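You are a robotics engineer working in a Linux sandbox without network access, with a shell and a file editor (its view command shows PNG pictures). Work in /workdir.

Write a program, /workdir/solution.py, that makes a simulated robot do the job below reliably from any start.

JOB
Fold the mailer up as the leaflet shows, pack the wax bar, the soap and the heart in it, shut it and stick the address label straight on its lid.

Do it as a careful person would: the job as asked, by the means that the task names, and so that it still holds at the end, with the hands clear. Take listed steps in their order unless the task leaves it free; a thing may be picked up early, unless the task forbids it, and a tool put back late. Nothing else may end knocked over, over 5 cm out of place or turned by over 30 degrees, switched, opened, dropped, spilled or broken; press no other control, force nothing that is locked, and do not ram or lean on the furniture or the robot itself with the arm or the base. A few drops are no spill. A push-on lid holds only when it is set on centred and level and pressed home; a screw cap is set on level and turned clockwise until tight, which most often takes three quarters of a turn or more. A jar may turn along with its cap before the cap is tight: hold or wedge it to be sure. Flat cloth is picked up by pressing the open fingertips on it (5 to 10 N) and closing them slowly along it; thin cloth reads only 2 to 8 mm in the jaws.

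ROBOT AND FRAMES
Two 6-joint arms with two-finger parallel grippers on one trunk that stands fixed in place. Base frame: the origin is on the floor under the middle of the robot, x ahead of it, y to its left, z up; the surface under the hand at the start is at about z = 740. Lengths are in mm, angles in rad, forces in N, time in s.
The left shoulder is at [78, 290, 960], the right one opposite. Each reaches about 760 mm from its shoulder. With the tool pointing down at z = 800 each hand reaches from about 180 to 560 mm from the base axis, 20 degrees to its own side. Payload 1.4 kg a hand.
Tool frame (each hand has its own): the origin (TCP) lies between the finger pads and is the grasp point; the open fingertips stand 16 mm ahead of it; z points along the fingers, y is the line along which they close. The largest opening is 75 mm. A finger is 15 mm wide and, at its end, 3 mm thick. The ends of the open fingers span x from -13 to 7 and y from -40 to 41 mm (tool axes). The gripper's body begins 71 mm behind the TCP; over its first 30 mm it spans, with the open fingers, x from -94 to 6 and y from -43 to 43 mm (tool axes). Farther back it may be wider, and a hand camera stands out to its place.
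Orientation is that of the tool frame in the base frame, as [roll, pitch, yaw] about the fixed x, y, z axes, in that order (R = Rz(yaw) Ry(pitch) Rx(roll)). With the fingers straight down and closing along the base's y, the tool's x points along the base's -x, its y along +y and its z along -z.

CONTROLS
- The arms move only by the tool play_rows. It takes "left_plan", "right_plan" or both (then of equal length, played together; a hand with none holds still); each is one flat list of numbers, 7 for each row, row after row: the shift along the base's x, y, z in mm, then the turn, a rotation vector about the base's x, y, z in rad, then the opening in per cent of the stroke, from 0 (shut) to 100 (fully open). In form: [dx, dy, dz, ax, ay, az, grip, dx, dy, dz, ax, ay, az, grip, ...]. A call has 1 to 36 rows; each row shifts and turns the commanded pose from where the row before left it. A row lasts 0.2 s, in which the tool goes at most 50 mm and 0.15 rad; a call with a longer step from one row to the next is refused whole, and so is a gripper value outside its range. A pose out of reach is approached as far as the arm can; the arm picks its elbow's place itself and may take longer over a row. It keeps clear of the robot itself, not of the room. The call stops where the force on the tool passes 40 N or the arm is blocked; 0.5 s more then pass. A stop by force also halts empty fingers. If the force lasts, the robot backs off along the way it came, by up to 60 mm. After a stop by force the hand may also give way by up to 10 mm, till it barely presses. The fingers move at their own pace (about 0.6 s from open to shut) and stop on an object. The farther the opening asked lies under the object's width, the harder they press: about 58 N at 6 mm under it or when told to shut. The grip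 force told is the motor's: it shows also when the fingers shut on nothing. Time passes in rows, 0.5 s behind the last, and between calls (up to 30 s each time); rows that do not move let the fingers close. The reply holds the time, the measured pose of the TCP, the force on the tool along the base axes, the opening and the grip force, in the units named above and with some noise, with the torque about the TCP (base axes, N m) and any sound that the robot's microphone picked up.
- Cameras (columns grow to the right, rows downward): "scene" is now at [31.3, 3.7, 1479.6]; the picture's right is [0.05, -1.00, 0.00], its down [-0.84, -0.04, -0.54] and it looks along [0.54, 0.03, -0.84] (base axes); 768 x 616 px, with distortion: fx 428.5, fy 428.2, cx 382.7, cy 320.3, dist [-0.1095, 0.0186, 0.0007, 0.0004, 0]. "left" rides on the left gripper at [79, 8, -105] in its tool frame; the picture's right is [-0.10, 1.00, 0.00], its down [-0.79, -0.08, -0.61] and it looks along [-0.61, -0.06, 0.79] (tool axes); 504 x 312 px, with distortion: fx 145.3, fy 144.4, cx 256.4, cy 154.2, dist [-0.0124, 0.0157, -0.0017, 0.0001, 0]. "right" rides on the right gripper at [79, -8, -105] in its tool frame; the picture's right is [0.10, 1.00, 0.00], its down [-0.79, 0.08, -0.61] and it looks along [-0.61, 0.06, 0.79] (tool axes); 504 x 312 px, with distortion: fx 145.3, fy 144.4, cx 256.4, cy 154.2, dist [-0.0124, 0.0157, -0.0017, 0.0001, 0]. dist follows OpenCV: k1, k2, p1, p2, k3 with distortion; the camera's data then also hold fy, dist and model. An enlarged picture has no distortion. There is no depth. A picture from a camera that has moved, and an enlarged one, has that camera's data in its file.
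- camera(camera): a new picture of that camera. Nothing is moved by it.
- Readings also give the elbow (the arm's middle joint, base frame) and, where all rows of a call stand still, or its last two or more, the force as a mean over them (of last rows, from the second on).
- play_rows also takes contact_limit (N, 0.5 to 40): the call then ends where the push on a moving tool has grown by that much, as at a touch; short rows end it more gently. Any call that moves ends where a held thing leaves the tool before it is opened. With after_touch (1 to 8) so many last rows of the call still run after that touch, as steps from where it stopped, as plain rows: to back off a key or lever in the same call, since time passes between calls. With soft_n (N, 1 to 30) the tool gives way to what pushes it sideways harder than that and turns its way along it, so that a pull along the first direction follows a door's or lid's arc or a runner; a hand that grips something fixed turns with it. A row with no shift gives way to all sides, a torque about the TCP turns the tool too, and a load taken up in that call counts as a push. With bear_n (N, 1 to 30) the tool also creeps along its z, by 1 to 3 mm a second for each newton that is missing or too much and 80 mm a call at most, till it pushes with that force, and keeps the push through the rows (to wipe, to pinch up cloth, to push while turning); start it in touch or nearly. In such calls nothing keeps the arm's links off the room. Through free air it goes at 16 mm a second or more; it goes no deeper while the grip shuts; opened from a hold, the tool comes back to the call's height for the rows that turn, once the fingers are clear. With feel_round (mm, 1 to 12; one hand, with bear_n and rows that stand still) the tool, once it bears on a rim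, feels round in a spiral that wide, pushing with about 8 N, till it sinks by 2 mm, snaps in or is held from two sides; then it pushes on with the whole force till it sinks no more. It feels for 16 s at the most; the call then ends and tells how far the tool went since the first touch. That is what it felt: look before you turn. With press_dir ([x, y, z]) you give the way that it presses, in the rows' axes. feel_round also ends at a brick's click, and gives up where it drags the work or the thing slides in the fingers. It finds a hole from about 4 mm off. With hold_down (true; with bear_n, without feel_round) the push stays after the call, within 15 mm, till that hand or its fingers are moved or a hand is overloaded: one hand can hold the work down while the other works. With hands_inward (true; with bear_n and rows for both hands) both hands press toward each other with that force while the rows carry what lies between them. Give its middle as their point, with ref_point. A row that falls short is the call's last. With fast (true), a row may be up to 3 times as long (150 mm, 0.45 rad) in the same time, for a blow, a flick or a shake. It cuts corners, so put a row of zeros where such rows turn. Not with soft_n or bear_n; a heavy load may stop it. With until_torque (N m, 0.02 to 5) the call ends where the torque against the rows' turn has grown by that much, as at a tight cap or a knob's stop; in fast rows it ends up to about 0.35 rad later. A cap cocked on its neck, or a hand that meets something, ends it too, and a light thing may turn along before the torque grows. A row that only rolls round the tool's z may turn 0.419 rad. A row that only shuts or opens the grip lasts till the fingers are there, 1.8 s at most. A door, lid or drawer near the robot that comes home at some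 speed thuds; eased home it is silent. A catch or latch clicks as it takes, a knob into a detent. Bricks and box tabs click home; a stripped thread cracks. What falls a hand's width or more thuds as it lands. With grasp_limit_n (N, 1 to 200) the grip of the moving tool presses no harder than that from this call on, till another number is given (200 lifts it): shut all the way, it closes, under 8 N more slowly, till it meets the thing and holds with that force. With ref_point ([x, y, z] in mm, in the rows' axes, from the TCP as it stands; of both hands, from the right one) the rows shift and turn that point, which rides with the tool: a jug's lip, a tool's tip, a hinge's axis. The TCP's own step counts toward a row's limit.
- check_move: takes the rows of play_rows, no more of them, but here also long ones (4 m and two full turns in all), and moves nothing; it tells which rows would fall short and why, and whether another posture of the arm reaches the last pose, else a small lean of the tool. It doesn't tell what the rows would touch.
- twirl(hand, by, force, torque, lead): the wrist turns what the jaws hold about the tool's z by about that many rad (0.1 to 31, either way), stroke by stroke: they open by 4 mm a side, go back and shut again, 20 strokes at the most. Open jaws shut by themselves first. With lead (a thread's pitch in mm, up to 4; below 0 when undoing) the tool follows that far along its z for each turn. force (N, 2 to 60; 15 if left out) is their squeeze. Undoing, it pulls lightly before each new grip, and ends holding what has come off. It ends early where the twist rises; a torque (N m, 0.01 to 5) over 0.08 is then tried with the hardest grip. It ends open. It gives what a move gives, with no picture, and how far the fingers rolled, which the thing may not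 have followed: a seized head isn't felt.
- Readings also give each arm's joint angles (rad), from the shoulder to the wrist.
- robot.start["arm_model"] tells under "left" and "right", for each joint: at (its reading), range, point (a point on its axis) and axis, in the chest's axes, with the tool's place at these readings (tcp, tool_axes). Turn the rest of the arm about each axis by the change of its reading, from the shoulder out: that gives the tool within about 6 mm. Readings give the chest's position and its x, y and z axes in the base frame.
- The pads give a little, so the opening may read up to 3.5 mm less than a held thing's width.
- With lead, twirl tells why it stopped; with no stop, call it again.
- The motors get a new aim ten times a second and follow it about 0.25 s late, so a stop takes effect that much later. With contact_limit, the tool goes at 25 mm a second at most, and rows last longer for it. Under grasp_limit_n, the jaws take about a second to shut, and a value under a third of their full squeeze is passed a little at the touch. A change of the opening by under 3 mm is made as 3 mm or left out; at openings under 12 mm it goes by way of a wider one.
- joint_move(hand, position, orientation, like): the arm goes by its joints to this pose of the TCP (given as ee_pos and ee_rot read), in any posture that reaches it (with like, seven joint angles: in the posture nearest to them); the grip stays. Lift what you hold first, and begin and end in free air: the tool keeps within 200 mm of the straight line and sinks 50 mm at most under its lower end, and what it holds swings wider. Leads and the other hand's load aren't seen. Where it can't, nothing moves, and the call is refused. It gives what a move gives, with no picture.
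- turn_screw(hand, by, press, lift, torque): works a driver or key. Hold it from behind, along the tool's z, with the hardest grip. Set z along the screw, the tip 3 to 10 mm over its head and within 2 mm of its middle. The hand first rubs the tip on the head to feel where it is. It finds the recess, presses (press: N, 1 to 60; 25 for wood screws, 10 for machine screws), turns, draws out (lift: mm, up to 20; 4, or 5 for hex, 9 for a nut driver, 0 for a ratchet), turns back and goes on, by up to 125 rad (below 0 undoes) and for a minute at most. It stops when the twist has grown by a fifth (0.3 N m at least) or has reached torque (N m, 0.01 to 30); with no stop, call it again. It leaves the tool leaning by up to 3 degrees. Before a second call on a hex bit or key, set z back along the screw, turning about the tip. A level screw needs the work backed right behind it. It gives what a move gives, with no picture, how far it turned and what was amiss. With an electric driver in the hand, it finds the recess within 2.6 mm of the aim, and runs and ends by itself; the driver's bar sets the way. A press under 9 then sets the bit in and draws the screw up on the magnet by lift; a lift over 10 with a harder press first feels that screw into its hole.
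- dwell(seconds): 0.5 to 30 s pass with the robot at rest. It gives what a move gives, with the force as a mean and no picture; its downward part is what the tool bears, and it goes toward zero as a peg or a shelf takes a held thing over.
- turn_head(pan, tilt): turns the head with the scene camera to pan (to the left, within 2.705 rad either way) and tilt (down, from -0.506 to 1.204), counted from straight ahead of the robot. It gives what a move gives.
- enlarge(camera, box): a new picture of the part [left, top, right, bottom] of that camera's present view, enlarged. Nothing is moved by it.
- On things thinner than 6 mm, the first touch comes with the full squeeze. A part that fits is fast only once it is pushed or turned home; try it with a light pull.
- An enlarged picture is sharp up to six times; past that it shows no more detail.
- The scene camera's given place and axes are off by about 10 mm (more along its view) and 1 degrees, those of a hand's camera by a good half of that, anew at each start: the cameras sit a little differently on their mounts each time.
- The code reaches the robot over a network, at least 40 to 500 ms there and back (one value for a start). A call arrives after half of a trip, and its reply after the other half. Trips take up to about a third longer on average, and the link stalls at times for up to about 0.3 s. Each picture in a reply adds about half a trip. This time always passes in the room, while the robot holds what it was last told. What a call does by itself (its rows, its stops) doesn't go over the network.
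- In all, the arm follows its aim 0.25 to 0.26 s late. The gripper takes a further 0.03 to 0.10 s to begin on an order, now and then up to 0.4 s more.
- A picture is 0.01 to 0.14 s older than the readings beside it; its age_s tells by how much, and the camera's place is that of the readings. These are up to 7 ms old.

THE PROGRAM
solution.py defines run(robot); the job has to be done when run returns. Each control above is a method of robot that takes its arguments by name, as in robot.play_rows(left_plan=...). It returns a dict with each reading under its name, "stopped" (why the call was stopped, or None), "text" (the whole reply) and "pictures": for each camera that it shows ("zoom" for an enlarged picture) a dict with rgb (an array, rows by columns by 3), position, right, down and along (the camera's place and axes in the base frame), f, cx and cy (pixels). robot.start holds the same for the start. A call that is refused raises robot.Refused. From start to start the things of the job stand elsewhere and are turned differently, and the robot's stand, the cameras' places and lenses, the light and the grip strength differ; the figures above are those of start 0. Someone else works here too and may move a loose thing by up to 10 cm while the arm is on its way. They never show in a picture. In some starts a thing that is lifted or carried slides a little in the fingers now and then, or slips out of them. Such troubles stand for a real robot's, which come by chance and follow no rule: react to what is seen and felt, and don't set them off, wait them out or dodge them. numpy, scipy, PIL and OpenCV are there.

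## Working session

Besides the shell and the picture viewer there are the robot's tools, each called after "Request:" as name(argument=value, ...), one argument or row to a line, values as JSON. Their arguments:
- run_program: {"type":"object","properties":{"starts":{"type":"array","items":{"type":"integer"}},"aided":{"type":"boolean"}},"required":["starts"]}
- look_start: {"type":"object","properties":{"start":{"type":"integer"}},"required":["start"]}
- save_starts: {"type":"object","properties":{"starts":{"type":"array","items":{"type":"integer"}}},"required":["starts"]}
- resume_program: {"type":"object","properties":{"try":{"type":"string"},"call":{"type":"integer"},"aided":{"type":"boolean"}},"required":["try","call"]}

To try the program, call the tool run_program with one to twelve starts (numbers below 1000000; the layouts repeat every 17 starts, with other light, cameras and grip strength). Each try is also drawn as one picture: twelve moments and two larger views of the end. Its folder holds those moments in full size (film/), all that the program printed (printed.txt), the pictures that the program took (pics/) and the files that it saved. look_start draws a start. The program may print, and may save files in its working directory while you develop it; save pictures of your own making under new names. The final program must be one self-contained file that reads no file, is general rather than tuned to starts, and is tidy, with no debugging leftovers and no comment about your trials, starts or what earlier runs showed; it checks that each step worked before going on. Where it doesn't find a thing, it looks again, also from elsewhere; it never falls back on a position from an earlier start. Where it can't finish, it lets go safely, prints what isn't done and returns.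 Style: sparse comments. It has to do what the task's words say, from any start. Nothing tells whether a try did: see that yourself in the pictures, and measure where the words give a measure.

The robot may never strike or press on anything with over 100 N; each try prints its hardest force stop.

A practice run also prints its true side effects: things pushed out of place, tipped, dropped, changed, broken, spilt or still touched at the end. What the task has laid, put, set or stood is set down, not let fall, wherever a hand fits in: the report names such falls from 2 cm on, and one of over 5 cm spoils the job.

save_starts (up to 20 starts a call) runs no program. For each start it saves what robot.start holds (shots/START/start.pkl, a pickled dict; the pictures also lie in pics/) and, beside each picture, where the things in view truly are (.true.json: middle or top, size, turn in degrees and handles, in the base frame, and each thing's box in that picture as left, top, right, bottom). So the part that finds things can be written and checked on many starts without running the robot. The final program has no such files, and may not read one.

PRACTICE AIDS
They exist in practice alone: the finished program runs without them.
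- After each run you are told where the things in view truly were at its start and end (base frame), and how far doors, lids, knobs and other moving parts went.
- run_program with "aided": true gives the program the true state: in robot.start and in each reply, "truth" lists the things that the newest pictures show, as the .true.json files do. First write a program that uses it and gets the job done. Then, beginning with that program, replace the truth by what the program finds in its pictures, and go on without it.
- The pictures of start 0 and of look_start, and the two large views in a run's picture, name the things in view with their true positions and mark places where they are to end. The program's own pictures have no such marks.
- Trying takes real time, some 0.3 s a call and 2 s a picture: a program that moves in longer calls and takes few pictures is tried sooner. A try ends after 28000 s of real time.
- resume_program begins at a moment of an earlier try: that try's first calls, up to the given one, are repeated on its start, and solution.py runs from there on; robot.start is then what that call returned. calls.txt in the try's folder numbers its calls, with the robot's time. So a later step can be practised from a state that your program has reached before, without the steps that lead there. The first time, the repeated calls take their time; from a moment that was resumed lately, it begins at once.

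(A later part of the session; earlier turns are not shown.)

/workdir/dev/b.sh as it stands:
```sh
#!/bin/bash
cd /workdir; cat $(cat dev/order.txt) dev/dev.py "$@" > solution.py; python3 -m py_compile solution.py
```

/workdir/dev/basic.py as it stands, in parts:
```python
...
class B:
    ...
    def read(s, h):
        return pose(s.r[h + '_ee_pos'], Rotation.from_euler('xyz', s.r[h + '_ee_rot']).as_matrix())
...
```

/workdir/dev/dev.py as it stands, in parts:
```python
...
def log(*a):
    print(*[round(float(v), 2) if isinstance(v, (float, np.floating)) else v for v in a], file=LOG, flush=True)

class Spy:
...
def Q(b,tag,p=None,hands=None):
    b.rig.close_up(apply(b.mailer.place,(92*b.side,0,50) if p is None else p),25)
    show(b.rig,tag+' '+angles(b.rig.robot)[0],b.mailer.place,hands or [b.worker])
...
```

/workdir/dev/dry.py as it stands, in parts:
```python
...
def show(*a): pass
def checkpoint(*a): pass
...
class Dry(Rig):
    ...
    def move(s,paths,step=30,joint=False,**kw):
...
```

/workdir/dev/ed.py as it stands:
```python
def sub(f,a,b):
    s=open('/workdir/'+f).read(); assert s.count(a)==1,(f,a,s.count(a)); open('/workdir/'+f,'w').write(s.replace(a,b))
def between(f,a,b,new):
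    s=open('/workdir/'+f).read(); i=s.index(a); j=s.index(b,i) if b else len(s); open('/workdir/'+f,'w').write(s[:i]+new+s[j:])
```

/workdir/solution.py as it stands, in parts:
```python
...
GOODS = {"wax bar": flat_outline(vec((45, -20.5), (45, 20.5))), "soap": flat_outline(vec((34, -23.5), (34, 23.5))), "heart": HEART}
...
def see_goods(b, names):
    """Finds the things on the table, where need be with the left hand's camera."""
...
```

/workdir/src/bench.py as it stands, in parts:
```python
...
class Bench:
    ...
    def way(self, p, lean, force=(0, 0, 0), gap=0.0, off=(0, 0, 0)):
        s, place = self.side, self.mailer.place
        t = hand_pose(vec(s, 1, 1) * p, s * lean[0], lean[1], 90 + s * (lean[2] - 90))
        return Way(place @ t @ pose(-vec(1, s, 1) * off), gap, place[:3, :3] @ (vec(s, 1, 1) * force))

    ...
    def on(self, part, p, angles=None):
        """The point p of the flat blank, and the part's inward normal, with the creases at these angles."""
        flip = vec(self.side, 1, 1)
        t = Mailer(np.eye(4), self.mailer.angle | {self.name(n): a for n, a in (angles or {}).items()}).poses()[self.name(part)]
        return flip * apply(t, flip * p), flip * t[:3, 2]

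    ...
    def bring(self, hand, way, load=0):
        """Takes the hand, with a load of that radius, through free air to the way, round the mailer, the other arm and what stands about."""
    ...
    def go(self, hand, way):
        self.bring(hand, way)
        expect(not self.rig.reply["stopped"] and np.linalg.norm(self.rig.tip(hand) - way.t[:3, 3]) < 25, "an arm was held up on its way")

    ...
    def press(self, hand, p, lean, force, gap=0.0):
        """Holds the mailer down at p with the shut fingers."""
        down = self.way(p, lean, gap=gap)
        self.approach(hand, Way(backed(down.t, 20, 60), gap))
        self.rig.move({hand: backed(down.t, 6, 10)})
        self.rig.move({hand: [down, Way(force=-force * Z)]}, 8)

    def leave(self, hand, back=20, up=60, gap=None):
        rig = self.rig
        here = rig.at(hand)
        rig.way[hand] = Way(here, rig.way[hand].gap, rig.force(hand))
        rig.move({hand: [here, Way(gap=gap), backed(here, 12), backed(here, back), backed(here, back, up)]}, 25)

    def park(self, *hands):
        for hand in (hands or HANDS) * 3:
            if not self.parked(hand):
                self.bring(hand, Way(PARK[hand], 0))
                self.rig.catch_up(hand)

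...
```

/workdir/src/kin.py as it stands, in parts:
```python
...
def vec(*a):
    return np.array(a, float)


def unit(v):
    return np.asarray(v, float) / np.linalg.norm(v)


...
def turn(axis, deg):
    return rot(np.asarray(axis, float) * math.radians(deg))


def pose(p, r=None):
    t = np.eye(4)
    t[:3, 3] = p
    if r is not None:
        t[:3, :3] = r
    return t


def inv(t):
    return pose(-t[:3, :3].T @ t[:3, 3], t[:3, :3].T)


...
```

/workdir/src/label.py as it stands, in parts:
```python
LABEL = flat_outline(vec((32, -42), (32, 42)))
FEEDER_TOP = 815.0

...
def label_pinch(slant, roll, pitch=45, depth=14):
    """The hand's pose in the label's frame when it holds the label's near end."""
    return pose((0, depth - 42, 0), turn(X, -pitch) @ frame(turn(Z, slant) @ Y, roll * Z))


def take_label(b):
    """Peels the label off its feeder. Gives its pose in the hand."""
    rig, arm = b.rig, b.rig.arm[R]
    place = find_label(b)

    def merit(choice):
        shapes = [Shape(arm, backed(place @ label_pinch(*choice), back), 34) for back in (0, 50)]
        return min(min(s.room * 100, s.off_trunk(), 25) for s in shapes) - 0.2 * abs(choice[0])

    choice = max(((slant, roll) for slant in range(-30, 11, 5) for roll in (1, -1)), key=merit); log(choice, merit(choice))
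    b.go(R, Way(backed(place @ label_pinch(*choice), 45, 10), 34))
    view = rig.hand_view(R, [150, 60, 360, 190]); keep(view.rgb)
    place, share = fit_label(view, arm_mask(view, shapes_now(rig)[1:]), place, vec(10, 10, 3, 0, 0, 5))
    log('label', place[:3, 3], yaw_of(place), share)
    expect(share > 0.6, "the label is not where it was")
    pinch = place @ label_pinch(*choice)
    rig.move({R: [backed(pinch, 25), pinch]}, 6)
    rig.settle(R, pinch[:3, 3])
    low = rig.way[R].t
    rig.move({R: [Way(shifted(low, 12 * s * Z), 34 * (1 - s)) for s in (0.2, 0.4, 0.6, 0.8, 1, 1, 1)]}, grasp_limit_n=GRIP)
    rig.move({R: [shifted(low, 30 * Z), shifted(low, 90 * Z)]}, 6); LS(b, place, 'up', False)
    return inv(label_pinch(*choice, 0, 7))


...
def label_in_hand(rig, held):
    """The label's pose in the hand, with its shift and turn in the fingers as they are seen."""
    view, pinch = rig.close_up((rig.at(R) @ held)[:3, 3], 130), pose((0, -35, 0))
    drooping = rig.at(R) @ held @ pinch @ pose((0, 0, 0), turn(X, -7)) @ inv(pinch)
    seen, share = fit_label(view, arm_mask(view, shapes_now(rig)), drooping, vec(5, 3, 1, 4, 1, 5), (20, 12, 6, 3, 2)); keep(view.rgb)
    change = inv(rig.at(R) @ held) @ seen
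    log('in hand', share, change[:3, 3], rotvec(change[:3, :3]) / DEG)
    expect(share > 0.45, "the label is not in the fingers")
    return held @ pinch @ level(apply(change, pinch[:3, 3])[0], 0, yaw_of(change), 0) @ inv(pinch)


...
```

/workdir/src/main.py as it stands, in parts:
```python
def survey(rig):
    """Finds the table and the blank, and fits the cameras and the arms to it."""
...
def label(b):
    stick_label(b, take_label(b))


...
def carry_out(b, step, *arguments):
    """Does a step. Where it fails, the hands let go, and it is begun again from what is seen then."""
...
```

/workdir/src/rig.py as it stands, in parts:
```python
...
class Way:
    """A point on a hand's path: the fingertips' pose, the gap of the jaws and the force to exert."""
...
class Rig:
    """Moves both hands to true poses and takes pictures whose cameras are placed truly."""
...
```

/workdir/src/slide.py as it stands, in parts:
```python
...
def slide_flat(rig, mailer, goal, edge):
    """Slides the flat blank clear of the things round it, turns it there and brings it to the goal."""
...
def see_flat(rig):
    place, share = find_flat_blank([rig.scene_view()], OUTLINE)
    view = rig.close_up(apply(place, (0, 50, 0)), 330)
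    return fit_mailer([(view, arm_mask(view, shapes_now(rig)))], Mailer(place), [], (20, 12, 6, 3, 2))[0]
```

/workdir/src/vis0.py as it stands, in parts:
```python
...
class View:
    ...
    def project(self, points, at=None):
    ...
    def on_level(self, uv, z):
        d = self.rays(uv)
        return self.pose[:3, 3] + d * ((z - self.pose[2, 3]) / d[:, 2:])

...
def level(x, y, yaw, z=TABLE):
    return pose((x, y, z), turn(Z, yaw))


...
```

View /workdir/pics/a.png

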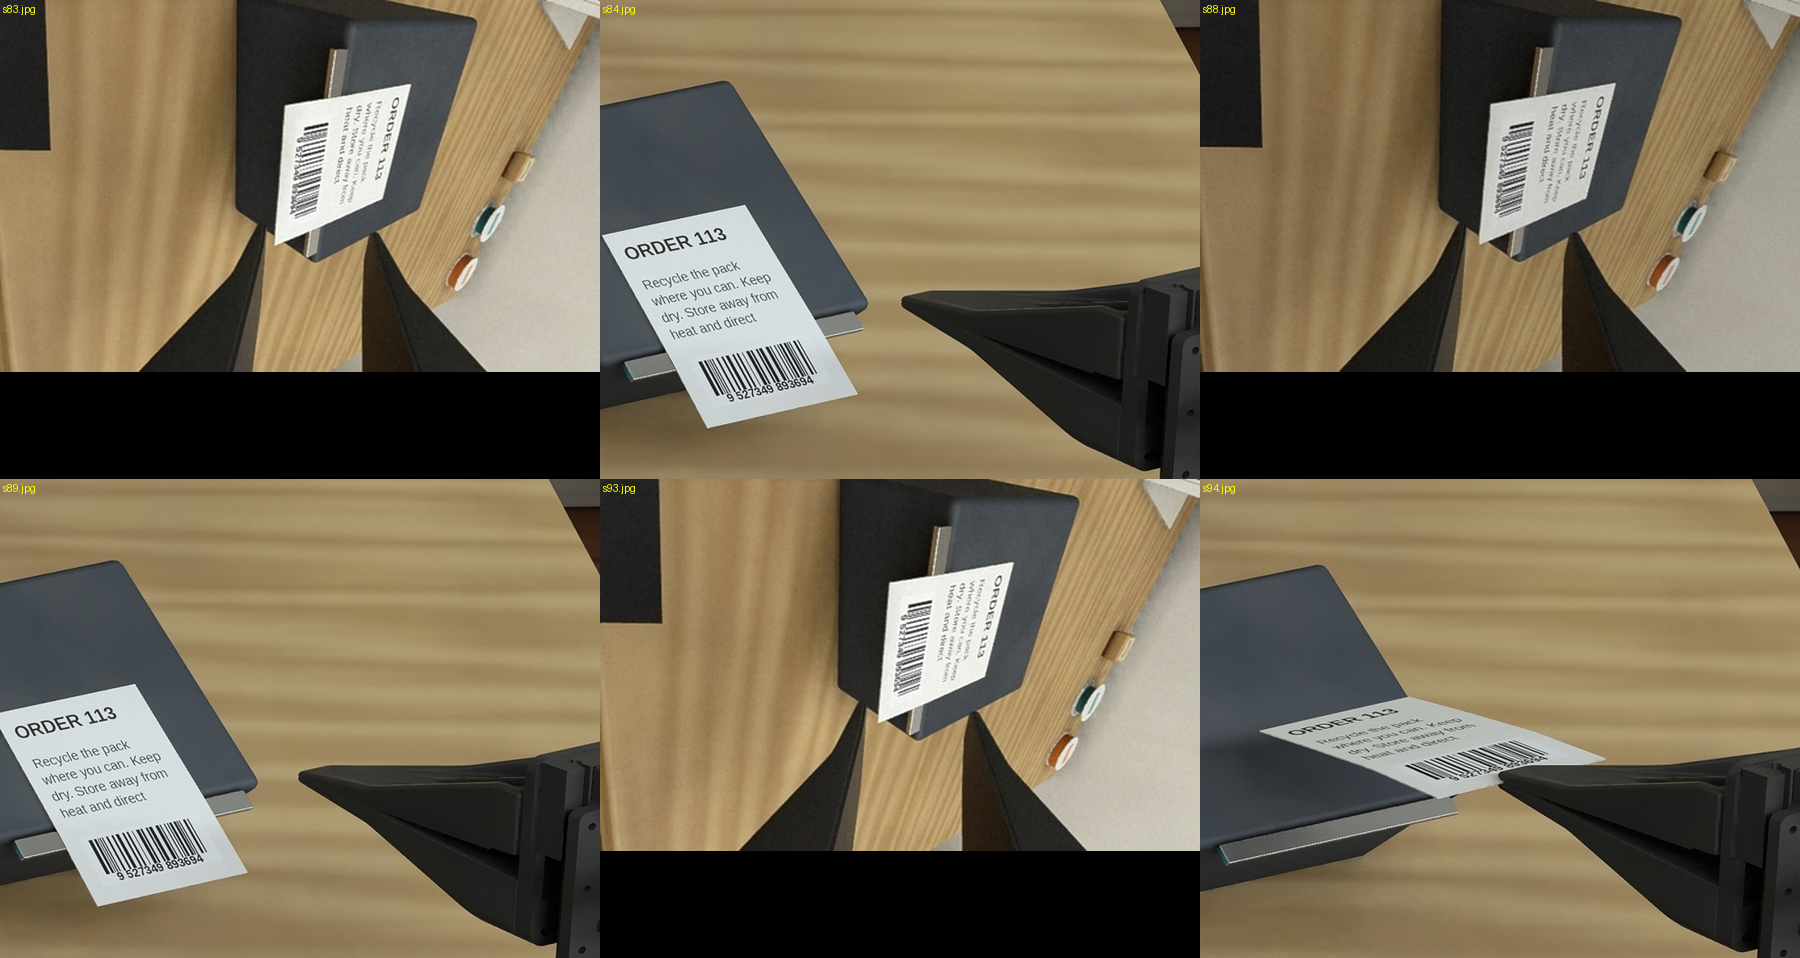

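```bash
cd /workdir && for d in runs/07[78]_start*; do echo "$d $(grep -E '^label|^\(|in hand| up \[' $d/log.txt | tail -6 | sed -E 's/^[0-9]+ up .*R\[/R[/; s/ f\[.*//; s/  +/ /g' | tr '\n' '|')"; done | cut -c1-260
```

```text
runs/077_start21 
runs/077_start24 label [ 423. -384.1 815. ] -117.52 0.99|(0, -1) 25.0|label [ 420.8 -384.1 818. ] -116.78 0.98|R[ 1.3 -27.3 89.4] e[ 3.6 0.2 -4. ]|in hand 1.0 [-0.4 -0.9 0.4] [-4.9 -0.2 -0.1]|in hand 1.0 [-0.8 -1.4 0.8] [-5. -0.2 -0. ]|
runs/077_start28 label [ 360.2 -444.3 815. ] -77.11 0.99|(0, 1) 25.0|label [ 357.2 -449.3 818.5] -77.06 1.0|R[ -0.6 -26.2 91.8] e[-2.4 1.4 0.6]|in hand 1.0 [-0.7 0.3 -0.3] [-4.6 -0.4 0.4]|in hand 1.0 [ 0.4 0.3 -0.1] [-4.8 -0.4 0. ]|
runs/077_start29 label [ 393.7 -342.3 815. ] -124.1 0.99|(0, -1) 25.0|label [ 390.3 -341.4 816.8] -123.44 1.0|R[ -0.4 -27. 92. ] e[ 1.2 -0.3 -0.7]|in hand 1.0 [ 0.5 -1.4 1.2] [-4.4 0.7 -0.5]|in hand 1.0 [-0.5 -2.1 1.2] [-5.1 0.7 0.1]|
runs/077_start31 label [ 604. -388.8 815. ] -55.82 1.0|(0, 1) 25.0|label [ 603.1 -386.6 816.4] -55.32 0.99|R[ -0.7 -27.4 87.2] e[-2.1 -1. -3.7]|in hand 0.98 [ 2.5 -5.1 -0.4] [-5.4 -0.2 -0.9]|in hand 0.98 [-1.3 -5.9 0.1] [-5.4 -0.2 0. ]|
runs/077_start32 
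runs/078_start17 
runs/078_start20 label [ 506.8 -463.1 815. ] -53.78 0.99|(0, 1) 25.0|label [ 504.1 -463.2 818.7] -53.58 0.99|R[ -0.9 -26.7 89. ] e[-2.3 -1. -1.9]|in hand 0.98 [ 1.5 -0.8 -0.8] [-5.8 -0.5 -0.9]|in hand 1.0 [-0.4 -0.1 -0.6] [-5. -0.7 -0.1]|
runs/078_start22 label [ 331.6 -503.5 815. ] -86.37 1.0|(0, 1) 25.0|label [ 331.5 -504.1 818.5] -86.19 1.0|R[ 1.9 -27.4 91.4] e[-0. -0.2 1.2]|in hand 0.99 [-3.2 0.3 -0.4] [-4.4 -0.6 1. ]|in hand 0.98 [-0.1 -0.3 -0.2] [-5.1 -0.5 0.1]|
runs/078_start23 label [ 500. -380. 815.] -92.65 1.0|(0, 1) 25.0|label [ 498.1 -377.1 815.6] -92.37 0.99|R[ -0.4 -27. 88.9] e[ 1.8 0.5 -1.4]|in hand 0.96 [ 1.8 -4.8 3.6] [-4.8 0.1 0.4]|in hand 0.99 [-1. -5.1 3.6] [-4.6 -0.2 -0.2]|
runs/078_start26 label [ 566.4 -361.4 815. ] -81.31 0.99|(0, 1) 25.0|label [ 565.4 -359.1 818.6] -81.13 0.97|R[ -2.9 -28.3 89.2] e[-4.2 -0.8 -0.6]|in hand 1.0 [ 3.5 -2.3 0.2] [-4.6 0.1 0.9]|in hand 0.98 [-0.2 -3.6 0.3] [-5.3 -0. -0.1]|
runs/078_start27 label [ 448.9 -407.2 815. ] -78.75 0.99|(0, 1) 25.0|label [ 448.7 -407.9 818.1] -78.94 1.0|R[ -0.1 -27.7 91.3] e[-2.1 -1.3 0.6]|in hand 0.99 [-1.4 -3.2 2.2] [-5. -0.1 0.5]|in hand 0.99 [-0.1 -3.5 2.3] [-5.1 -0. -0.1]|
runs/078_start30 label [ 559.5 -375.8 815. ] -73.49 0.99|(0, 1) 25.0|label [ 557.6 -373. 817.9] -73.13 0.97|R[ -0. -27.3 88.7] e[-1.3 -0. -0.5]|in hand 0.99 [ 1.3 -2.4 -0.6] [-5.1 -0.7 0.5]|in hand 0.99 [ 0.6 -2.8 -0. ] [-5.2 -0.5 -0.1]|
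runs/078_start36 label [ 313.1 -454.5 815. ] -78.28 0.99|(0, 1) 19.82|label [ 309.9 -453.2 819. ] -78.5 0.99|R[ -2. -28.5 92. ] e[-3.6 -2.3 2.4]|in hand 1.0 [ 1.5 2.6 -0.5] [-5.1 -0.6 0.4]|in hand 1.0 [-0.1 2.9 -0.8] [-5. -0.8 0. ]|
runs/078_start38 label [ 370. -379.3 815. ] -64.12 0.99|(0, 1) 25.0|label [ 368.8 -381. 818.7] -64.63 0.97|R[ 0.1 -28. 92. ] e[-1.5 0.9 1.5]|in hand 0.98 [-2.2 1.1 -0.3] [-4.6 -0. 1. ]|in hand 0.99 [ 0.6 1.3 -0.4] [-5.1 -0. -0.1]|
runs/078_start45 
runs/078_start49 label [ 409.2 -372.8 815. ] -126.52 0.98|(0, -1) 25.0|label [ 408.7 -373.4 816.5] -125.91 1.0|R[ 0.3 -28.3 90. ] e[ 3.4 -2.5 -3.8]|in hand 0.98 [ 1.5 -5.1 1.5] [-5. 0.6 0.6]|in hand 0.97 [-0.4 -5.6 2.6] [-5.3 0.7 0. ]|
runs/078_start50 label [ 457.2 -453.6 815. ] -82.49 1.0|(0, 1) 25.0|label [ 455.7 -454.6 817. ] -82.6 0.97|R[ -0.5 -26.6 89.6] e[-3.3 -1.3 -0.3]|in hand 0.99 [-2.5 -4. 1. ] [-4.5 0.1 0.9]|in hand 1.0 [ 2.7 -3.2 1.1] [-4.9 0.2 -0.3]|
```

```bash
cd /workdir && cat > /tmp/p.py <<'E'
exec(open('dev/ed.py').read())
f='src/label.py'
sub(f,'FEEDER_TOP = 815.0','FEEDER_TOP = 816.5')
sub(f,'''    pinch = place @ label_pinch(*choice)
''','''    place[:3, 3] = view.on_level(view.project(place[:3, 3]), FEEDER_TOP)[0]
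    pinch = place @ label_pinch(*choice, 45, 14 + 2 * b.tries)
''')
sub(f,"return inv(label_pinch(*choice, 0, 7))","return inv(label_pinch(*choice, 0, 10))")
sub(f,"pose((0, -35, 0))\n    drooping","pose((0, -32, 0))\n    drooping")
E
python3 /tmp/p.py
cat > dev/e40.py <<'E'
def under(b,dy,dz):
    rig=b.rig
    def roll(p, lean, force=(0, 0, 0), lean_x=0):
        return b.way(vec(*p)+(0,dy,dz), (lean_x, lean, 180), force, off=(0, -2, 0))
    def lifted(angle, lean, y=293, push=3, lean_x=0):
        p = b.on("tuck", (-30, y, 0), {"back": angle, "lid": angle, "tuck": angle / 4})[0]
        inward = unit(vec(-30, 59, 0) - p)
        return roll(p, lean, push * inward + 0.1 * angle * np.cross(inward, X), lean_x)
    def q(tag): Q(b,tag,(0,200,10),[L])
    log('--- under',dy,dz)
    b.go(L, roll((-30, 303, 45), -20))
    rig.move({L: [roll((-30, 302, 15), -20)]},8); show(rig,'15',b.mailer.place,[L])
    rig.move({L: [roll((-30, 301, 0), -20), roll((-30, 301, 0), -20, (0, 0, -2))]}, 8); show(rig,'down',b.mailer.place,[L])
    for i,(lean,force) in enumerate(((-20, (0, -1, -2)), (-20, (0, -4, -2)), (-20, (0, -3, -0.5)), (-5, (0, -3, -0.5)))):
        rig.move({L: roll((-30, 294, 0), lean, force)},4); show(rig,'in%d'%i,b.mailer.place,[L])
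    for i,w in enumerate([lifted(0.5, 5), lifted(1.5, 20), lifted(2.5, 56), lifted(4, 62, 275, 1)]):
        rig.move({L:w},4); q('lift%d'%i)
    rig.move({L: lifted(4, 62, 310, 0)},8); b.leave(L,20,50); q('off')
def run(robot):
    robot=Spy(robot); b=survey(Rig(robot))
    try:
        carry_out(b,clear_goods); see_goods(b,GOODS)
        b.mailer = slide_flat(b.rig, see_flat(b.rig), level(max(390, b.edge + 140), -10, 0), b.edge)
        b.press(R, (-25, -42, 2), (-1, -53, 179), 15); checkpoint('held',[b],robot)
        for dy,dz in ((0,0),(0,-3),(0,3),(0,0)): under(b,dy,dz)
        b.leave(R); b.park()
        held=take_label(b); b.bring(R,Way(level(400,-100,-60,900)@pose((0,0,0),turn(X,-16))@inv(held),0),85); label_in_hand(b.rig,held)
    except Exception: log('FAILED',traceback.format_exc()[-700:])
E
dev/b.sh dev/e40.py
```

```text
(no output)
```

Request:
run_program(
  starts=[23,19,45,36,22,28],
  aided=true,
)

```text
start 23: the program ran to its end; ended at 364 s after 187 calls; force stops 0; side effects: order label is still touched; picture: runs/079_start23/film.png
truly, at the start (base frame, mm): mailer middle [511.0, -165.0, 741.0], turned -28.0 degrees; wax bar middle [430.0, 254.0, 748.0], turned -119.0 degrees; mailer inside top [512.0, -161.0, 743.0], turned -28.0 degrees; soap middle [452.0, 426.0, 748.0], turned 150.0 degrees; heart middle [585.0, 244.0, 748.0], turned 115.0 degrees; address label middle [503.0, -386.0, 815.0], turned -93.0 degrees; label feeder middle [544.0, -389.0, 777.0], turned -93.0 degrees; mailer front wall middle [469.0, -244.0, 741.0], turned to 0.0 degrees (shut 90.0, open 0.0); mailer right front ear middle [576.0, -300.0, 741.0], turned to -0.0 degrees (shut 90.0, open 0.0); mailer left front ear middle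 [362.0, -187.0, 741.0], turned to -0.0 degrees (shut 90.0, open 0.0)
truly, at the end (base frame, mm): mailer middle [398.0, -10.0, 742.0], turned -1.0 degrees; wax bar middle [573.0, 360.0, 748.0], turned -172.0 degrees; mailer inside top [398.0, -6.0, 743.0], turned -1.0 degrees; soap middle [567.0, 452.0, 748.0], turned -163.0 degrees; heart middle [394.0, 461.0, 748.0], turned 115.0 degrees; address label middle [411.0, -106.0, 896.0], turned -60.0 degrees; mailer front wall middle [397.0, -101.0, 742.0], turned to 0.1 degrees (shut 90.0, open 0.0); mailer left front ear middle [276.0, -98.0, 742.0], turned to 0.0 degrees (shut 90.0, open 0.0); mailer right front ear middle [518.0, -101.0, 742.0], turned to 0.0 degrees (shut 90.0, open 0.0); mailer left outer wall middle [268.0, -9.0, 742.0], turned to 0.0 degrees (shut 90.0, open 0.0); mailer left wall top middle [233.0, -8.0, 742.0], turned to -0.0 degrees (shut 90.0, open 0.0); mailer right outer wall middle [528.0, -12.0, 742.0], turned to 0.0 degrees (shut 90.0, open 0.0); mailer left inner wall middle [199.0, -8.0, 741.0], turned to -0.0 degrees (shut 90.0, open 0.0); mailer back wall middle [399.0, 80.0, 741.0], turned to -0.0 degrees (shut 90.0, open 0.0); mailer right wall top middle [563.0, -12.0, 742.0], turned to -0.0 degrees (shut 90.0, open 0.0); mailer left back ear middle [278.0, 80.0, 742.0], turned to 0.0 degrees (shut 90.0, open 0.0)
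truly, parts that move: mailer front wall turns from 90 (shut) to 0 (open) degrees: 0 at the start, 0 to 0.1 on the way, 0.1 at the end; mailer right front ear turns from 90 (shut) to 0 (open) degrees: -0 at the start, -0 to -0 on the way, 0 at the end; mailer left front ear turns from 90 (shut) to 0 (open) degrees: -0 at the start, -0 to -0 on the way, 0 at the end; mailer left outer wall turns from 90 (shut) to 0 (open) degrees: -0 at the start, -0 to -0 on the way, 0 at the end; mailer left back ear turns from 90 (shut) to 0 (open) degrees: 0 at the start, 0 to 0 on the way, 0 at the end; mailer left lid wing turns from 90 (shut) to 0 (open) degrees: 0 at the start, 0 to 0.1 on the way, 0.1 at the end; mailer left wall top turns from 90 (shut) to 0 (open) degrees: 0 at the start, 0 to 0 on the way, -0 at the end; mailer left inner wall turns from 90 (shut) to 0 (open) degrees: 0 at the start, 0 to 0 on the way, -0 at the end

start 19: the program ran to its end; ended at 322 s after 197 calls; force stops 0; side effects: order label is still touched; picture: runs/079_start19/film.png
truly, at the start (base frame, mm): mailer middle [341.0, -151.0, 741.0], turned -111.0 degrees; wax bar middle [430.0, 287.0, 748.0], turned 74.0 degrees; mailer inside top [344.0, -153.0, 743.0], turned -111.0 degrees; soap middle [629.0, 174.0, 748.0], turned 175.0 degrees; heart middle [536.0, 133.0, 748.0], turned -67.0 degrees; address label middle [305.0, -453.0, 815.0], turned -78.0 degrees; mailer front wall middle [256.0, -119.0, 741.0], turned to 0.0 degrees (shut 90.0, open 0.0); mailer left front ear middle [301.0, -6.0, 741.0], turned to -0.0 degrees (shut 90.0, open 0.0); mailer right front ear middle [214.0, -232.0, 741.0], turned to -0.0 degrees (shut 90.0, open 0.0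); mailer back wall middle [425.0, -184.0, 741.0], turned to -0.0 degrees (shut 90.0, open 0.0); mailer left outer wall middle [387.0, -30.0, 741.0], turned to -0.0 degrees (shut 90.0, open 0.0); mailer right outer wall middle [294.0, -273.0, 741.0], turned to -0.0 degrees (shut 90.0, open 0.0); mailer left wall top middle [400.0, 3.0, 741.0], turned to 0.0 degrees (shut 90.0, open 0.0); mailer right wall top middle [281.0, -305.0, 741.0], turned to 0.0 degrees (shut 90.0, open 0.0); mailer left back ear middle [467.0, -70.0, 741.0], turned to 0.0 degrees (shut 90.0, open 0.0); mailer right back ear middle [380.0, -296.0, 741.0], turned to 0.0 degrees (shut 90.0, open 0.0)
truly, at the end (base frame, mm): mailer middle [377.0, -10.0, 742.0], turned -3.0 degrees; wax bar middle [549.0, 460.0, 748.0], turned 18.0 degrees; mailer inside top [377.0, -6.0, 743.0], turned -3.0 degrees; soap middle [555.0, 368.0, 748.0], turned -172.0 degrees; heart middle [353.0, 456.0, 748.0], turned -67.0 degrees; address label middle [390.0, -97.0, 893.0], turned -60.0 degrees; mailer front wall middle [373.0, -100.0, 742.0], turned to 0.1 degrees (shut 90.0, open 0.0); mailer left front ear middle [252.0, -93.0, 742.0], turned to 0.0 degrees (shut 90.0, open 0.0); mailer right front ear middle [494.0, -105.0, 742.0], turned to 0.1 degrees (shut 90.0, open 0.0); mailer left outer wall middle [247.0, -4.0, 742.0], turned to 0.0 degrees (shut 90.0, open 0.0); mailer left wall top middle [213.0, -2.0, 742.0], turned to 0.1 degrees (shut 90.0, open 0.0); mailer right outer wall middle [507.0, -16.0, 742.0], turned to 0.0 degrees (shut 90.0, open 0.0); mailer back wall middle [382.0, 81.0, 741.0], turned to -0.0 degrees (shut 90.0, open 0.0); mailer left inner wall middle [178.0, -1.0, 742.0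], turned to 0.0 degrees (shut 90.0, open 0.0); mailer right wall top middle [542.0, -18.0, 742.0], turned to 0.1 degrees (shut 90.0, open 0.0); mailer left back ear middle [260.0, 85.0, 742.0], turned to 0.0 degrees (shut 90.0, open 0.0)
truly, parts that move: mailer front wall turns from 90 (shut) to 0 (open) degrees: 0 at the start, 0 to 0.1 on the way, 0.1 at the end; mailer left front ear turns from 90 (shut) to 0 (open) degrees: -0 at the start, -0 to -0 on the way, 0 at the end; mailer right front ear turns from 90 (shut) to 0 (open) degrees: -0 at the start, -0 to 0.1 on the way, 0.1 at the end; mailer back wall turns from 90 (shut) to 0 (open) degrees: -0 at the start, -0 to 4.8 on the way, -0 at the end; mailer left outer wall turns from 90 (shut) to 0 (open) degrees: -0 at the start, -0 to -0 on the way, 0 at the end; mailer right outer wall turns from 90 (shut) to 0 (open) degrees: -0 at the start, -0 to -0 on the way, 0 at the end; mailer left wall top turns from 90 (shut) to 0 (open) degrees: 0 at the start, 0 to 0.1 on the way, 0.1 at the end; mailer right wall top turns from 90 (shut) to 0 (open) degrees: 0 at the start, 0 to 0.1 on the way, 0.1 at the end

start 45: the program ran to its end; ended at 308 s after 188 calls; force stops 0; side effects: order label is still touched; picture: runs/079_start45/film.png
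truly, at the start (base frame, mm): mailer middle [442.0, -164.0, 741.0], turned -46.0 degrees; wax bar middle [390.0, 103.0, 748.0], turned -86.0 degrees; mailer inside top [445.0, -162.0, 743.0], turned -46.0 degrees; soap middle [401.0, 226.0, 748.0], turned -3.0 degrees; heart middle [596.0, 194.0, 748.0], turned 133.0 degrees; address label middle [353.0, -448.0, 815.0], turned -78.0 degrees; mailer front wall middle [377.0, -227.0, 741.0], turned to 0.0 degrees (shut 90.0, open 0.0); mailer left front ear middle [294.0, -138.0, 741.0], turned to -0.0 degrees (shut 90.0, open 0.0); mailer left outer wall middle [352.0, -70.0, 741.0], turned to -0.0 degrees (shut 90.0, open 0.0); mailer left inner wall middle [304.0, -20.0, 741.0], turned to 0.0 degrees (shut 90.0, open 0.0); mailer left wall top middle [328.0, -45.0, 741.0], turned to 0.0 degrees (shut 90.0, open 0.0); mailer left back ear middle [423.0, -15.0, 741.0], turned to 0.0 degrees (shut 90.0, open 0.0); mailer right front ear middle [461.0, -314.0, 741.0], turned to -0.0 degrees (shut 90.0, open 0.0); mailer back wall middle [508.0, -102.0, 741.0], turned to -0.0 degrees (shut 90.0, open 0.0); mailer left lid wing middle [496.0, 40.0, 741.0], turned to 0.0 degrees (shut 90.0, open 0.0); mailer right outer wall middle [532.0, -258.0, 741.0], turned to -0.0 degrees (shut 90.0, open 0.0)
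truly, at the end (base frame, mm): mailer middle [393.0, 4.0, 742.0], turned 1.0 degrees; wax bar middle [460.0, 450.0, 748.0], turned -1.0 degrees; mailer inside top [393.0, 8.0, 743.0], turned 1.0 degrees; soap middle [551.0, 453.0, 748.0], turned 17.0 degrees; heart middle [567.0, 361.0, 748.0], turned 95.0 degrees; address label middle [404.0, -85.0, 893.0], turned -58.0 degrees; mailer front wall middle [395.0, -87.0, 742.0], turned to 0.1 degrees (shut 90.0, open 0.0); mailer left front ear middle [273.0, -87.0, 742.0], turned to 0.1 degrees (shut 90.0, open 0.0); mailer right front ear middle [516.0, -84.0, 742.0], turned to 0.0 degrees (shut 90.0, open 0.0); mailer left outer wall middle [263.0, 2.0, 742.0], turned to 0.0 degrees (shut 90.0, open 0.0); mailer left wall top middle [229.0, 1.0, 742.0], turned to -0.0 degrees (shut 90.0, open 0.0); mailer right outer wall middle [523.0, 5.0, 742.0], turned to 0.0 degrees (shut 90.0, open 0.0); mailer left inner wall middle [194.0, 1.0, 741.0], turned to 0.0 degrees (shut 90.0, open 0.0); mailer back wall middle [392.0, 94.0, 741.0], turned to -0.0 degrees (shut 90.0, open 0.0); mailer left back ear middle [271.0, 91.0, 742.0], turned to 0.0 degrees (shut 90.0, open 0.0); mailer right wall top middle [558.0, 6.0, 742.0], turned to -0.0 degrees (shut 90.0, open 0.0)
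truly, parts that move: mailer front wall turns from 90 (shut) to 0 (open) degrees: 0 at the start, 0 to 0.1 on the way, 0.1 at the end; mailer left front ear turns from 90 (shut) to 0 (open) degrees: -0 at the start, -0 to 0.1 on the way, 0.1 at the end; mailer left outer wall turns from 90 (shut) to 0 (open) degrees: -0 at the start, -0 to -0 on the way, 0 at the end; mailer left inner wall turns from 90 (shut) to 0 (open) degrees: 0 at the start, 0 to 0 on the way, 0 at the end; mailer left wall top turns from 90 (shut) to 0 (open) degrees: 0 at the start, 0 to 0 on the way, -0 at the end; mailer left back ear turns from 90 (shut) to 0 (open) degrees: 0 at the start, 0 to 0 on the way, 0 at the end; mailer right front ear turns from 90 (shut) to 0 (open) degrees: -0 at the start, -0 to -0 on the way, 0 at the end; mailer back wall turns from 90 (shut) to 0 (open) degrees: -0 at the start, -0 to 5.1 on the way, -0 at the end

start 36: the program ran to its end; ended at 329 s after 198 calls; force stops 0; side effects: order label is still touched; picture: runs/079_start36/film.png
truly, at the start (base frame, mm): mailer middle [341.0, -151.0, 741.0], turned -111.0 degrees; wax bar middle [430.0, 287.0, 748.0], turned 74.0 degrees; mailer inside top [344.0, -153.0, 743.0], turned -111.0 degrees; soap middle [629.0, 174.0, 748.0], turned 175.0 degrees; heart middle [536.0, 133.0, 748.0], turned -67.0 degrees; address label middle [305.0, -453.0, 815.0], turned -78.0 degrees; mailer right outer wall middle [294.0, -273.0, 741.0], turned to -0.0 degrees (shut 90.0, open 0.0); mailer back wall middle [425.0, -184.0, 741.0], turned to -0.0 degrees (shut 90.0, open 0.0); mailer right back ear middle [380.0, -296.0, 741.0], turned to 0.0 degrees (shut 90.0, open 0.0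); mailer front wall middle [256.0, -119.0, 741.0], turned to 0.0 degrees (shut 90.0, open 0.0); mailer right wall top middle [281.0, -305.0, 741.0], turned to 0.0 degrees (shut 90.0, open 0.0); mailer right front ear middle [214.0, -232.0, 741.0], turned to -0.0 degrees (shut 90.0, open 0.0); mailer right inner wall middle [269.0, -337.0, 741.0], turned to 0.0 degrees (shut 90.0, open 0.0); mailer lid middle [508.0, -216.0, 741.0], turned to -0.0 degrees (shut 90.0, open 0.0); mailer left outer wall middle [387.0, -30.0, 741.0], turned to -0.0 degrees (shut 90.0, open 0.0); mailer right lid wing middle [469.0, -319.0, 741.0], turned to 0.0 degrees (shut 90.0, open 0.0)
truly, at the end (base frame, mm): mailer middle [384.0, -7.0, 742.0], turned -2.0 degrees; wax bar middle [548.0, 459.0, 748.0], turned 18.0 degrees; mailer inside top [384.0, -3.0, 743.0], turned -2.0 degrees; soap middle [552.0, 370.0, 748.0], turned -172.0 degrees; heart middle [352.0, 455.0, 748.0], turned -62.0 degrees; address label middle [393.0, -96.0, 896.0], turned -59.0 degrees; mailer front wall middle [382.0, -97.0, 742.0], turned to 0.1 degrees (shut 90.0, open 0.0); mailer left front ear middle [261.0, -93.0, 742.0], turned to 0.0 degrees (shut 90.0, open 0.0); mailer right front ear middle [503.0, -99.0, 742.0], turned to 0.0 degrees (shut 90.0, open 0.0); mailer left outer wall middle [254.0, -3.0, 742.0], turned to -0.0 degrees (shut 90.0, open 0.0); mailer left wall top middle [219.0, -2.0, 742.0], turned to 0.1 degrees (shut 90.0, open 0.0); mailer right outer wall middle [514.0, -10.0, 742.0], turned to 0.0 degrees (shut 90.0, open 0.0); mailer left inner wall middle [185.0, -1.0, 742.0], turned to 0.0 degrees (shut 90.0, open 0.0); mailer back wall middle [387.0, 84.0, 741.0], turned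 to -0.0 degrees (shut 90.0, open 0.0); mailer left back ear middle [266.0, 86.0, 742.0], turned to 0.0 degrees (shut 90.0, open 0.0); mailer right wall top middle [549.0, -11.0, 742.0], turned to 0.1 degrees (shut 90.0, open 0.0)
truly, parts that move: mailer right outer wall turns from 90 (shut) to 0 (open) degrees: -0 at the start, -0 to -0 on the way, 0 at the end; mailer back wall turns from 90 (shut) to 0 (open) degrees: -0 at the start, -0 to 5 on the way, -0 at the end; mailer right back ear turns from 90 (shut) to 0 (open) degrees: 0 at the start, 0 to 0.1 on the way, 0 at the end; mailer front wall turns from 90 (shut) to 0 (open) degrees: 0 at the start, 0 to 0.1 on the way, 0.1 at the end; mailer right wall top turns from 90 (shut) to 0 (open) degrees: 0 at the start, 0 to 0.1 on the way, 0.1 at the end; mailer right front ear turns from 90 (shut) to 0 (open) degrees: -0 at the start, -0 to -0 on the way, 0 at the end; mailer right inner wall turns from 90 (shut) to 0 (open) degrees: 0 at the start, 0 to 0 on the way, 0 at the end; mailer lid turns from 90 (shut) to 0 (open) degrees: -0 at the start, -0.1 to 4.9 on the way, 0.1 at the end

start 22: the program ran to its end; ended at 393 s after 199 calls; force stops 0; side effects: order label is still touched; picture: runs/079_start22/film.png
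truly, at the start (base frame, mm): mailer middle [488.0, -163.0, 741.0], turned -131.0 degrees; wax bar middle [506.0, 145.0, 748.0], turned 171.0 degrees; mailer inside top [491.0, -166.0, 743.0], turned -131.0 degrees; soap middle [401.0, 175.0, 748.0], turned 46.0 degrees; heart middle [485.0, 307.0, 748.0], turned 180.0 degrees; address label middle [353.0, -499.0, 815.0], turned -85.0 degrees; mailer right front ear middle [341.0, -196.0, 741.0], turned to -0.0 degrees (shut 90.0, open 0.0); mailer front wall middle [420.0, -104.0, 741.0], turned to 0.0 degrees (shut 90.0, open 0.0); mailer right outer wall middle [403.0, -261.0, 741.0], turned to -0.0 degrees (shut 90.0, open 0.0); mailer right wall top middle [380.0, -287.0, 741.0], turned to 0.0 degrees (shut 90.0, open 0.0); mailer right inner wall middle [357.0, -313.0, 741.0], turned to 0.0 degrees (shut 90.0, open 0.0); mailer right back ear middle [476.0, -313.0, 741.0], turned to 0.0 degrees (shut 90.0, open 0.0); mailer back wall middle [556.0, -222.0, 741.0], turned to -0.0 degrees (shut 90.0, open 0.0); mailer left front ear middle [500.0, -13.0, 741.0], turned to -0.0 degrees (shut 90.0, open 0.0); mailer left outer wall middle [573.0, -65.0, 741.0], turned to -0.0 degrees (shut 90.0, open 0.0); mailer left wall top middle [596.0, -38.0, 741.0], turned to 0.0 degrees (shut 90.0, open 0.0)
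truly, at the end (base frame, mm): mailer middle [405.0, 2.0, 742.0], turned -1.0 degrees; wax bar middle [469.0, 467.0, 748.0], turned -158.0 degrees; mailer inside top [405.0, 6.0, 743.0], turned -1.0 degrees; soap middle [568.0, 376.0, 748.0], turned 9.0 degrees; heart middle [570.0, 469.0, 748.0], turned 102.0 degrees; address label middle [417.0, -93.0, 899.0], turned -58.0 degrees; mailer front wall middle [404.0, -88.0, 742.0], turned to 0.1 degrees (shut 90.0, open 0.0); mailer left front ear middle [282.0, -86.0, 742.0], turned to 0.1 degrees (shut 90.0, open 0.0); mailer right front ear middle [525.0, -89.0, 742.0], turned to 0.0 degrees (shut 90.0, open 0.0); mailer left outer wall middle [275.0, 4.0, 742.0], turned to -0.0 degrees (shut 90.0, open 0.0); mailer left wall top middle [240.0, 4.0, 742.0], turned to 0.2 degrees (shut 90.0, open 0.0); mailer right outer wall middle [535.0, 0.0, 742.0], turned to 0.0 degrees (shut 90.0, open 0.0); mailer left inner wall middle [206.0, 5.0, 742.0], turned to 0.0 degrees (shut 90.0, open 0.0); mailer back wall middle [406.0, 93.0, 741.0], turned to -0.0 degrees (shut 90.0, open 0.0); mailer right wall top middle [570.0, 0.0, 742.0], turned to 0.3 degrees (shut 90.0, open 0.0); mailer left back ear middle [285.0, 93.0, 742.0], turned to 0.0 degrees (shut 90.0, open 0.0)
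truly, parts that move: mailer right front ear turns from 90 (shut) to 0 (open) degrees: -0 at the start, -0 to -0 on the way, 0 at the end; mailer front wall turns from 90 (shut) to 0 (open) degrees: 0 at the start, 0 to 0.1 on the way, 0.1 at the end; mailer right outer wall turns from 90 (shut) to 0 (open) degrees: -0 at the start, -0 to -0 on the way, 0 at the end; mailer right wall top turns from 90 (shut) to 0 (open) degrees: 0 at the start, 0 to 0.4 on the way, 0.3 at the end; mailer right inner wall turns from 90 (shut) to 0 (open) degrees: 0 at the start, 0 to 0.1 on the way, 0.1 at the end; mailer right back ear turns from 90 (shut) to 0 (open) degrees: 0 at the start, 0 to 0 on the way, 0 at the end; mailer back wall turns from 90 (shut) to 0 (open) degrees: -0 at the start, -0 to 4.9 on the way, -0 at the end; mailer left front ear turns from 90 (shut) to 0 (open) degrees: -0 at the start, -0 to 0.1 on the way, 0.1 at the end

start 28: the program ran to its end; ended at 355 s after 187 calls; force stops 0; side effects: order label is still touched; picture: runs/079_start28/film.png
truly, at the start (base frame, mm): mailer middle [442.0, -164.0, 741.0], turned -46.0 degrees; wax bar middle [390.0, 103.0, 748.0], turned -86.0 degrees; mailer inside top [445.0, -162.0, 743.0], turned -46.0 degrees; soap middle [401.0, 226.0, 748.0], turned -3.0 degrees; heart middle [596.0, 194.0, 748.0], turned 133.0 degrees; address label middle [353.0, -448.0, 815.0], turned -78.0 degrees; mailer front wall middle [377.0, -227.0, 741.0], turned to 0.0 degrees (shut 90.0, open 0.0); mailer left front ear middle [294.0, -138.0, 741.0], turned to -0.0 degrees (shut 90.0, open 0.0); mailer left outer wall middle [352.0, -70.0, 741.0], turned to -0.0 degrees (shut 90.0,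 open 0.0); mailer left wall top middle [328.0, -45.0, 741.0], turned to 0.0 degrees (shut 90.0, open 0.0); mailer right front ear middle [461.0, -314.0, 741.0], turned to -0.0 degrees (shut 90.0, open 0.0); mailer left inner wall middle [304.0, -20.0, 741.0], turned to 0.0 degrees (shut 90.0, open 0.0); mailer back wall middle [508.0, -102.0, 741.0], turned to -0.0 degrees (shut 90.0, open 0.0); mailer right outer wall middle [532.0, -258.0, 741.0], turned to -0.0 degrees (shut 90.0, open 0.0); mailer left back ear middle [423.0, -15.0, 741.0], turned to 0.0 degrees (shut 90.0, open 0.0); label feeder middle [393.0, -439.0, 777.0], turned -78.0 degrees
truly, at the end (base frame, mm): mailer middle [397.0, -4.0, 742.0], turned -5.0 degrees; wax bar middle [382.0, 452.0, 748.0], turned 27.0 degrees; mailer inside top [397.0, 0.0, 743.0], turned -5.0 degrees; soap middle [567.0, 445.0, 748.0], turned 16.0 degrees; heart middle [584.0, 355.0, 748.0], turned 94.0 degrees; address label middle [401.0, -103.0, 895.0], turned -61.0 degrees; mailer front wall middle [389.0, -94.0, 742.0], turned to 0.0 degrees (shut 90.0, open 0.0); mailer left front ear middle [269.0, -83.0, 742.0], turned to 0.0 degrees (shut 90.0, open 0.0); mailer right front ear middle [510.0, -103.0, 742.0], turned to 0.0 degrees (shut 90.0, open 0.0); mailer left outer wall middle [267.0, 7.0, 742.0], turned to 0.0 degrees (shut 90.0, open 0.0); mailer left wall top middle [233.0, 10.0, 742.0], turned to -0.0 degrees (shut 90.0, open 0.0); mailer right outer wall middle [527.0, -15.0, 742.0], turned to 0.0 degrees (shut 90.0, open 0.0); mailer left inner wall middle [199.0, 13.0, 741.0], turned to 0.0 degrees (shut 90.0, open 0.0); mailer back wall middle [405.0, 86.0, 741.0], turned to -0.0 degrees (shut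 90.0, open 0.0); mailer right wall top middle [561.0, -18.0, 742.0], turned to 0.1 degrees (shut 90.0, open 0.0); mailer left back ear middle [284.0, 95.0, 742.0], turned to 0.0 degrees (shut 90.0, open 0.0)
truly, parts that move: mailer front wall turns from 90 (shut) to 0 (open) degrees: 0 at the start, 0 to 0 on the way, 0 at the end; mailer left front ear turns from 90 (shut) to 0 (open) degrees: -0 at the start, -0 to -0 on the way, 0 at the end; mailer left outer wall turns from 90 (shut) to 0 (open) degrees: -0 at the start, -0 to -0 on the way, 0 at the end; mailer left wall top turns from 90 (shut) to 0 (open) degrees: 0 at the start, 0 to 0 on the way, -0 at the end; mailer right front ear turns from 90 (shut) to 0 (open) degrees: -0 at the start, -0 to -0 on the way, 0 at the end; mailer left inner wall turns from 90 (shut) to 0 (open) degrees: 0 at the start, 0 to 0 on the way, 0 at the end; mailer back wall turns from 90 (shut) to 0 (open) degrees: -0 at the start, -0 to 5.1 on the way, -0 at the end; mailer right outer wall turns from 90 (shut) to 0 (open) degrees: -0 at the start, -0 to -0 on the way, 0 at the end
```

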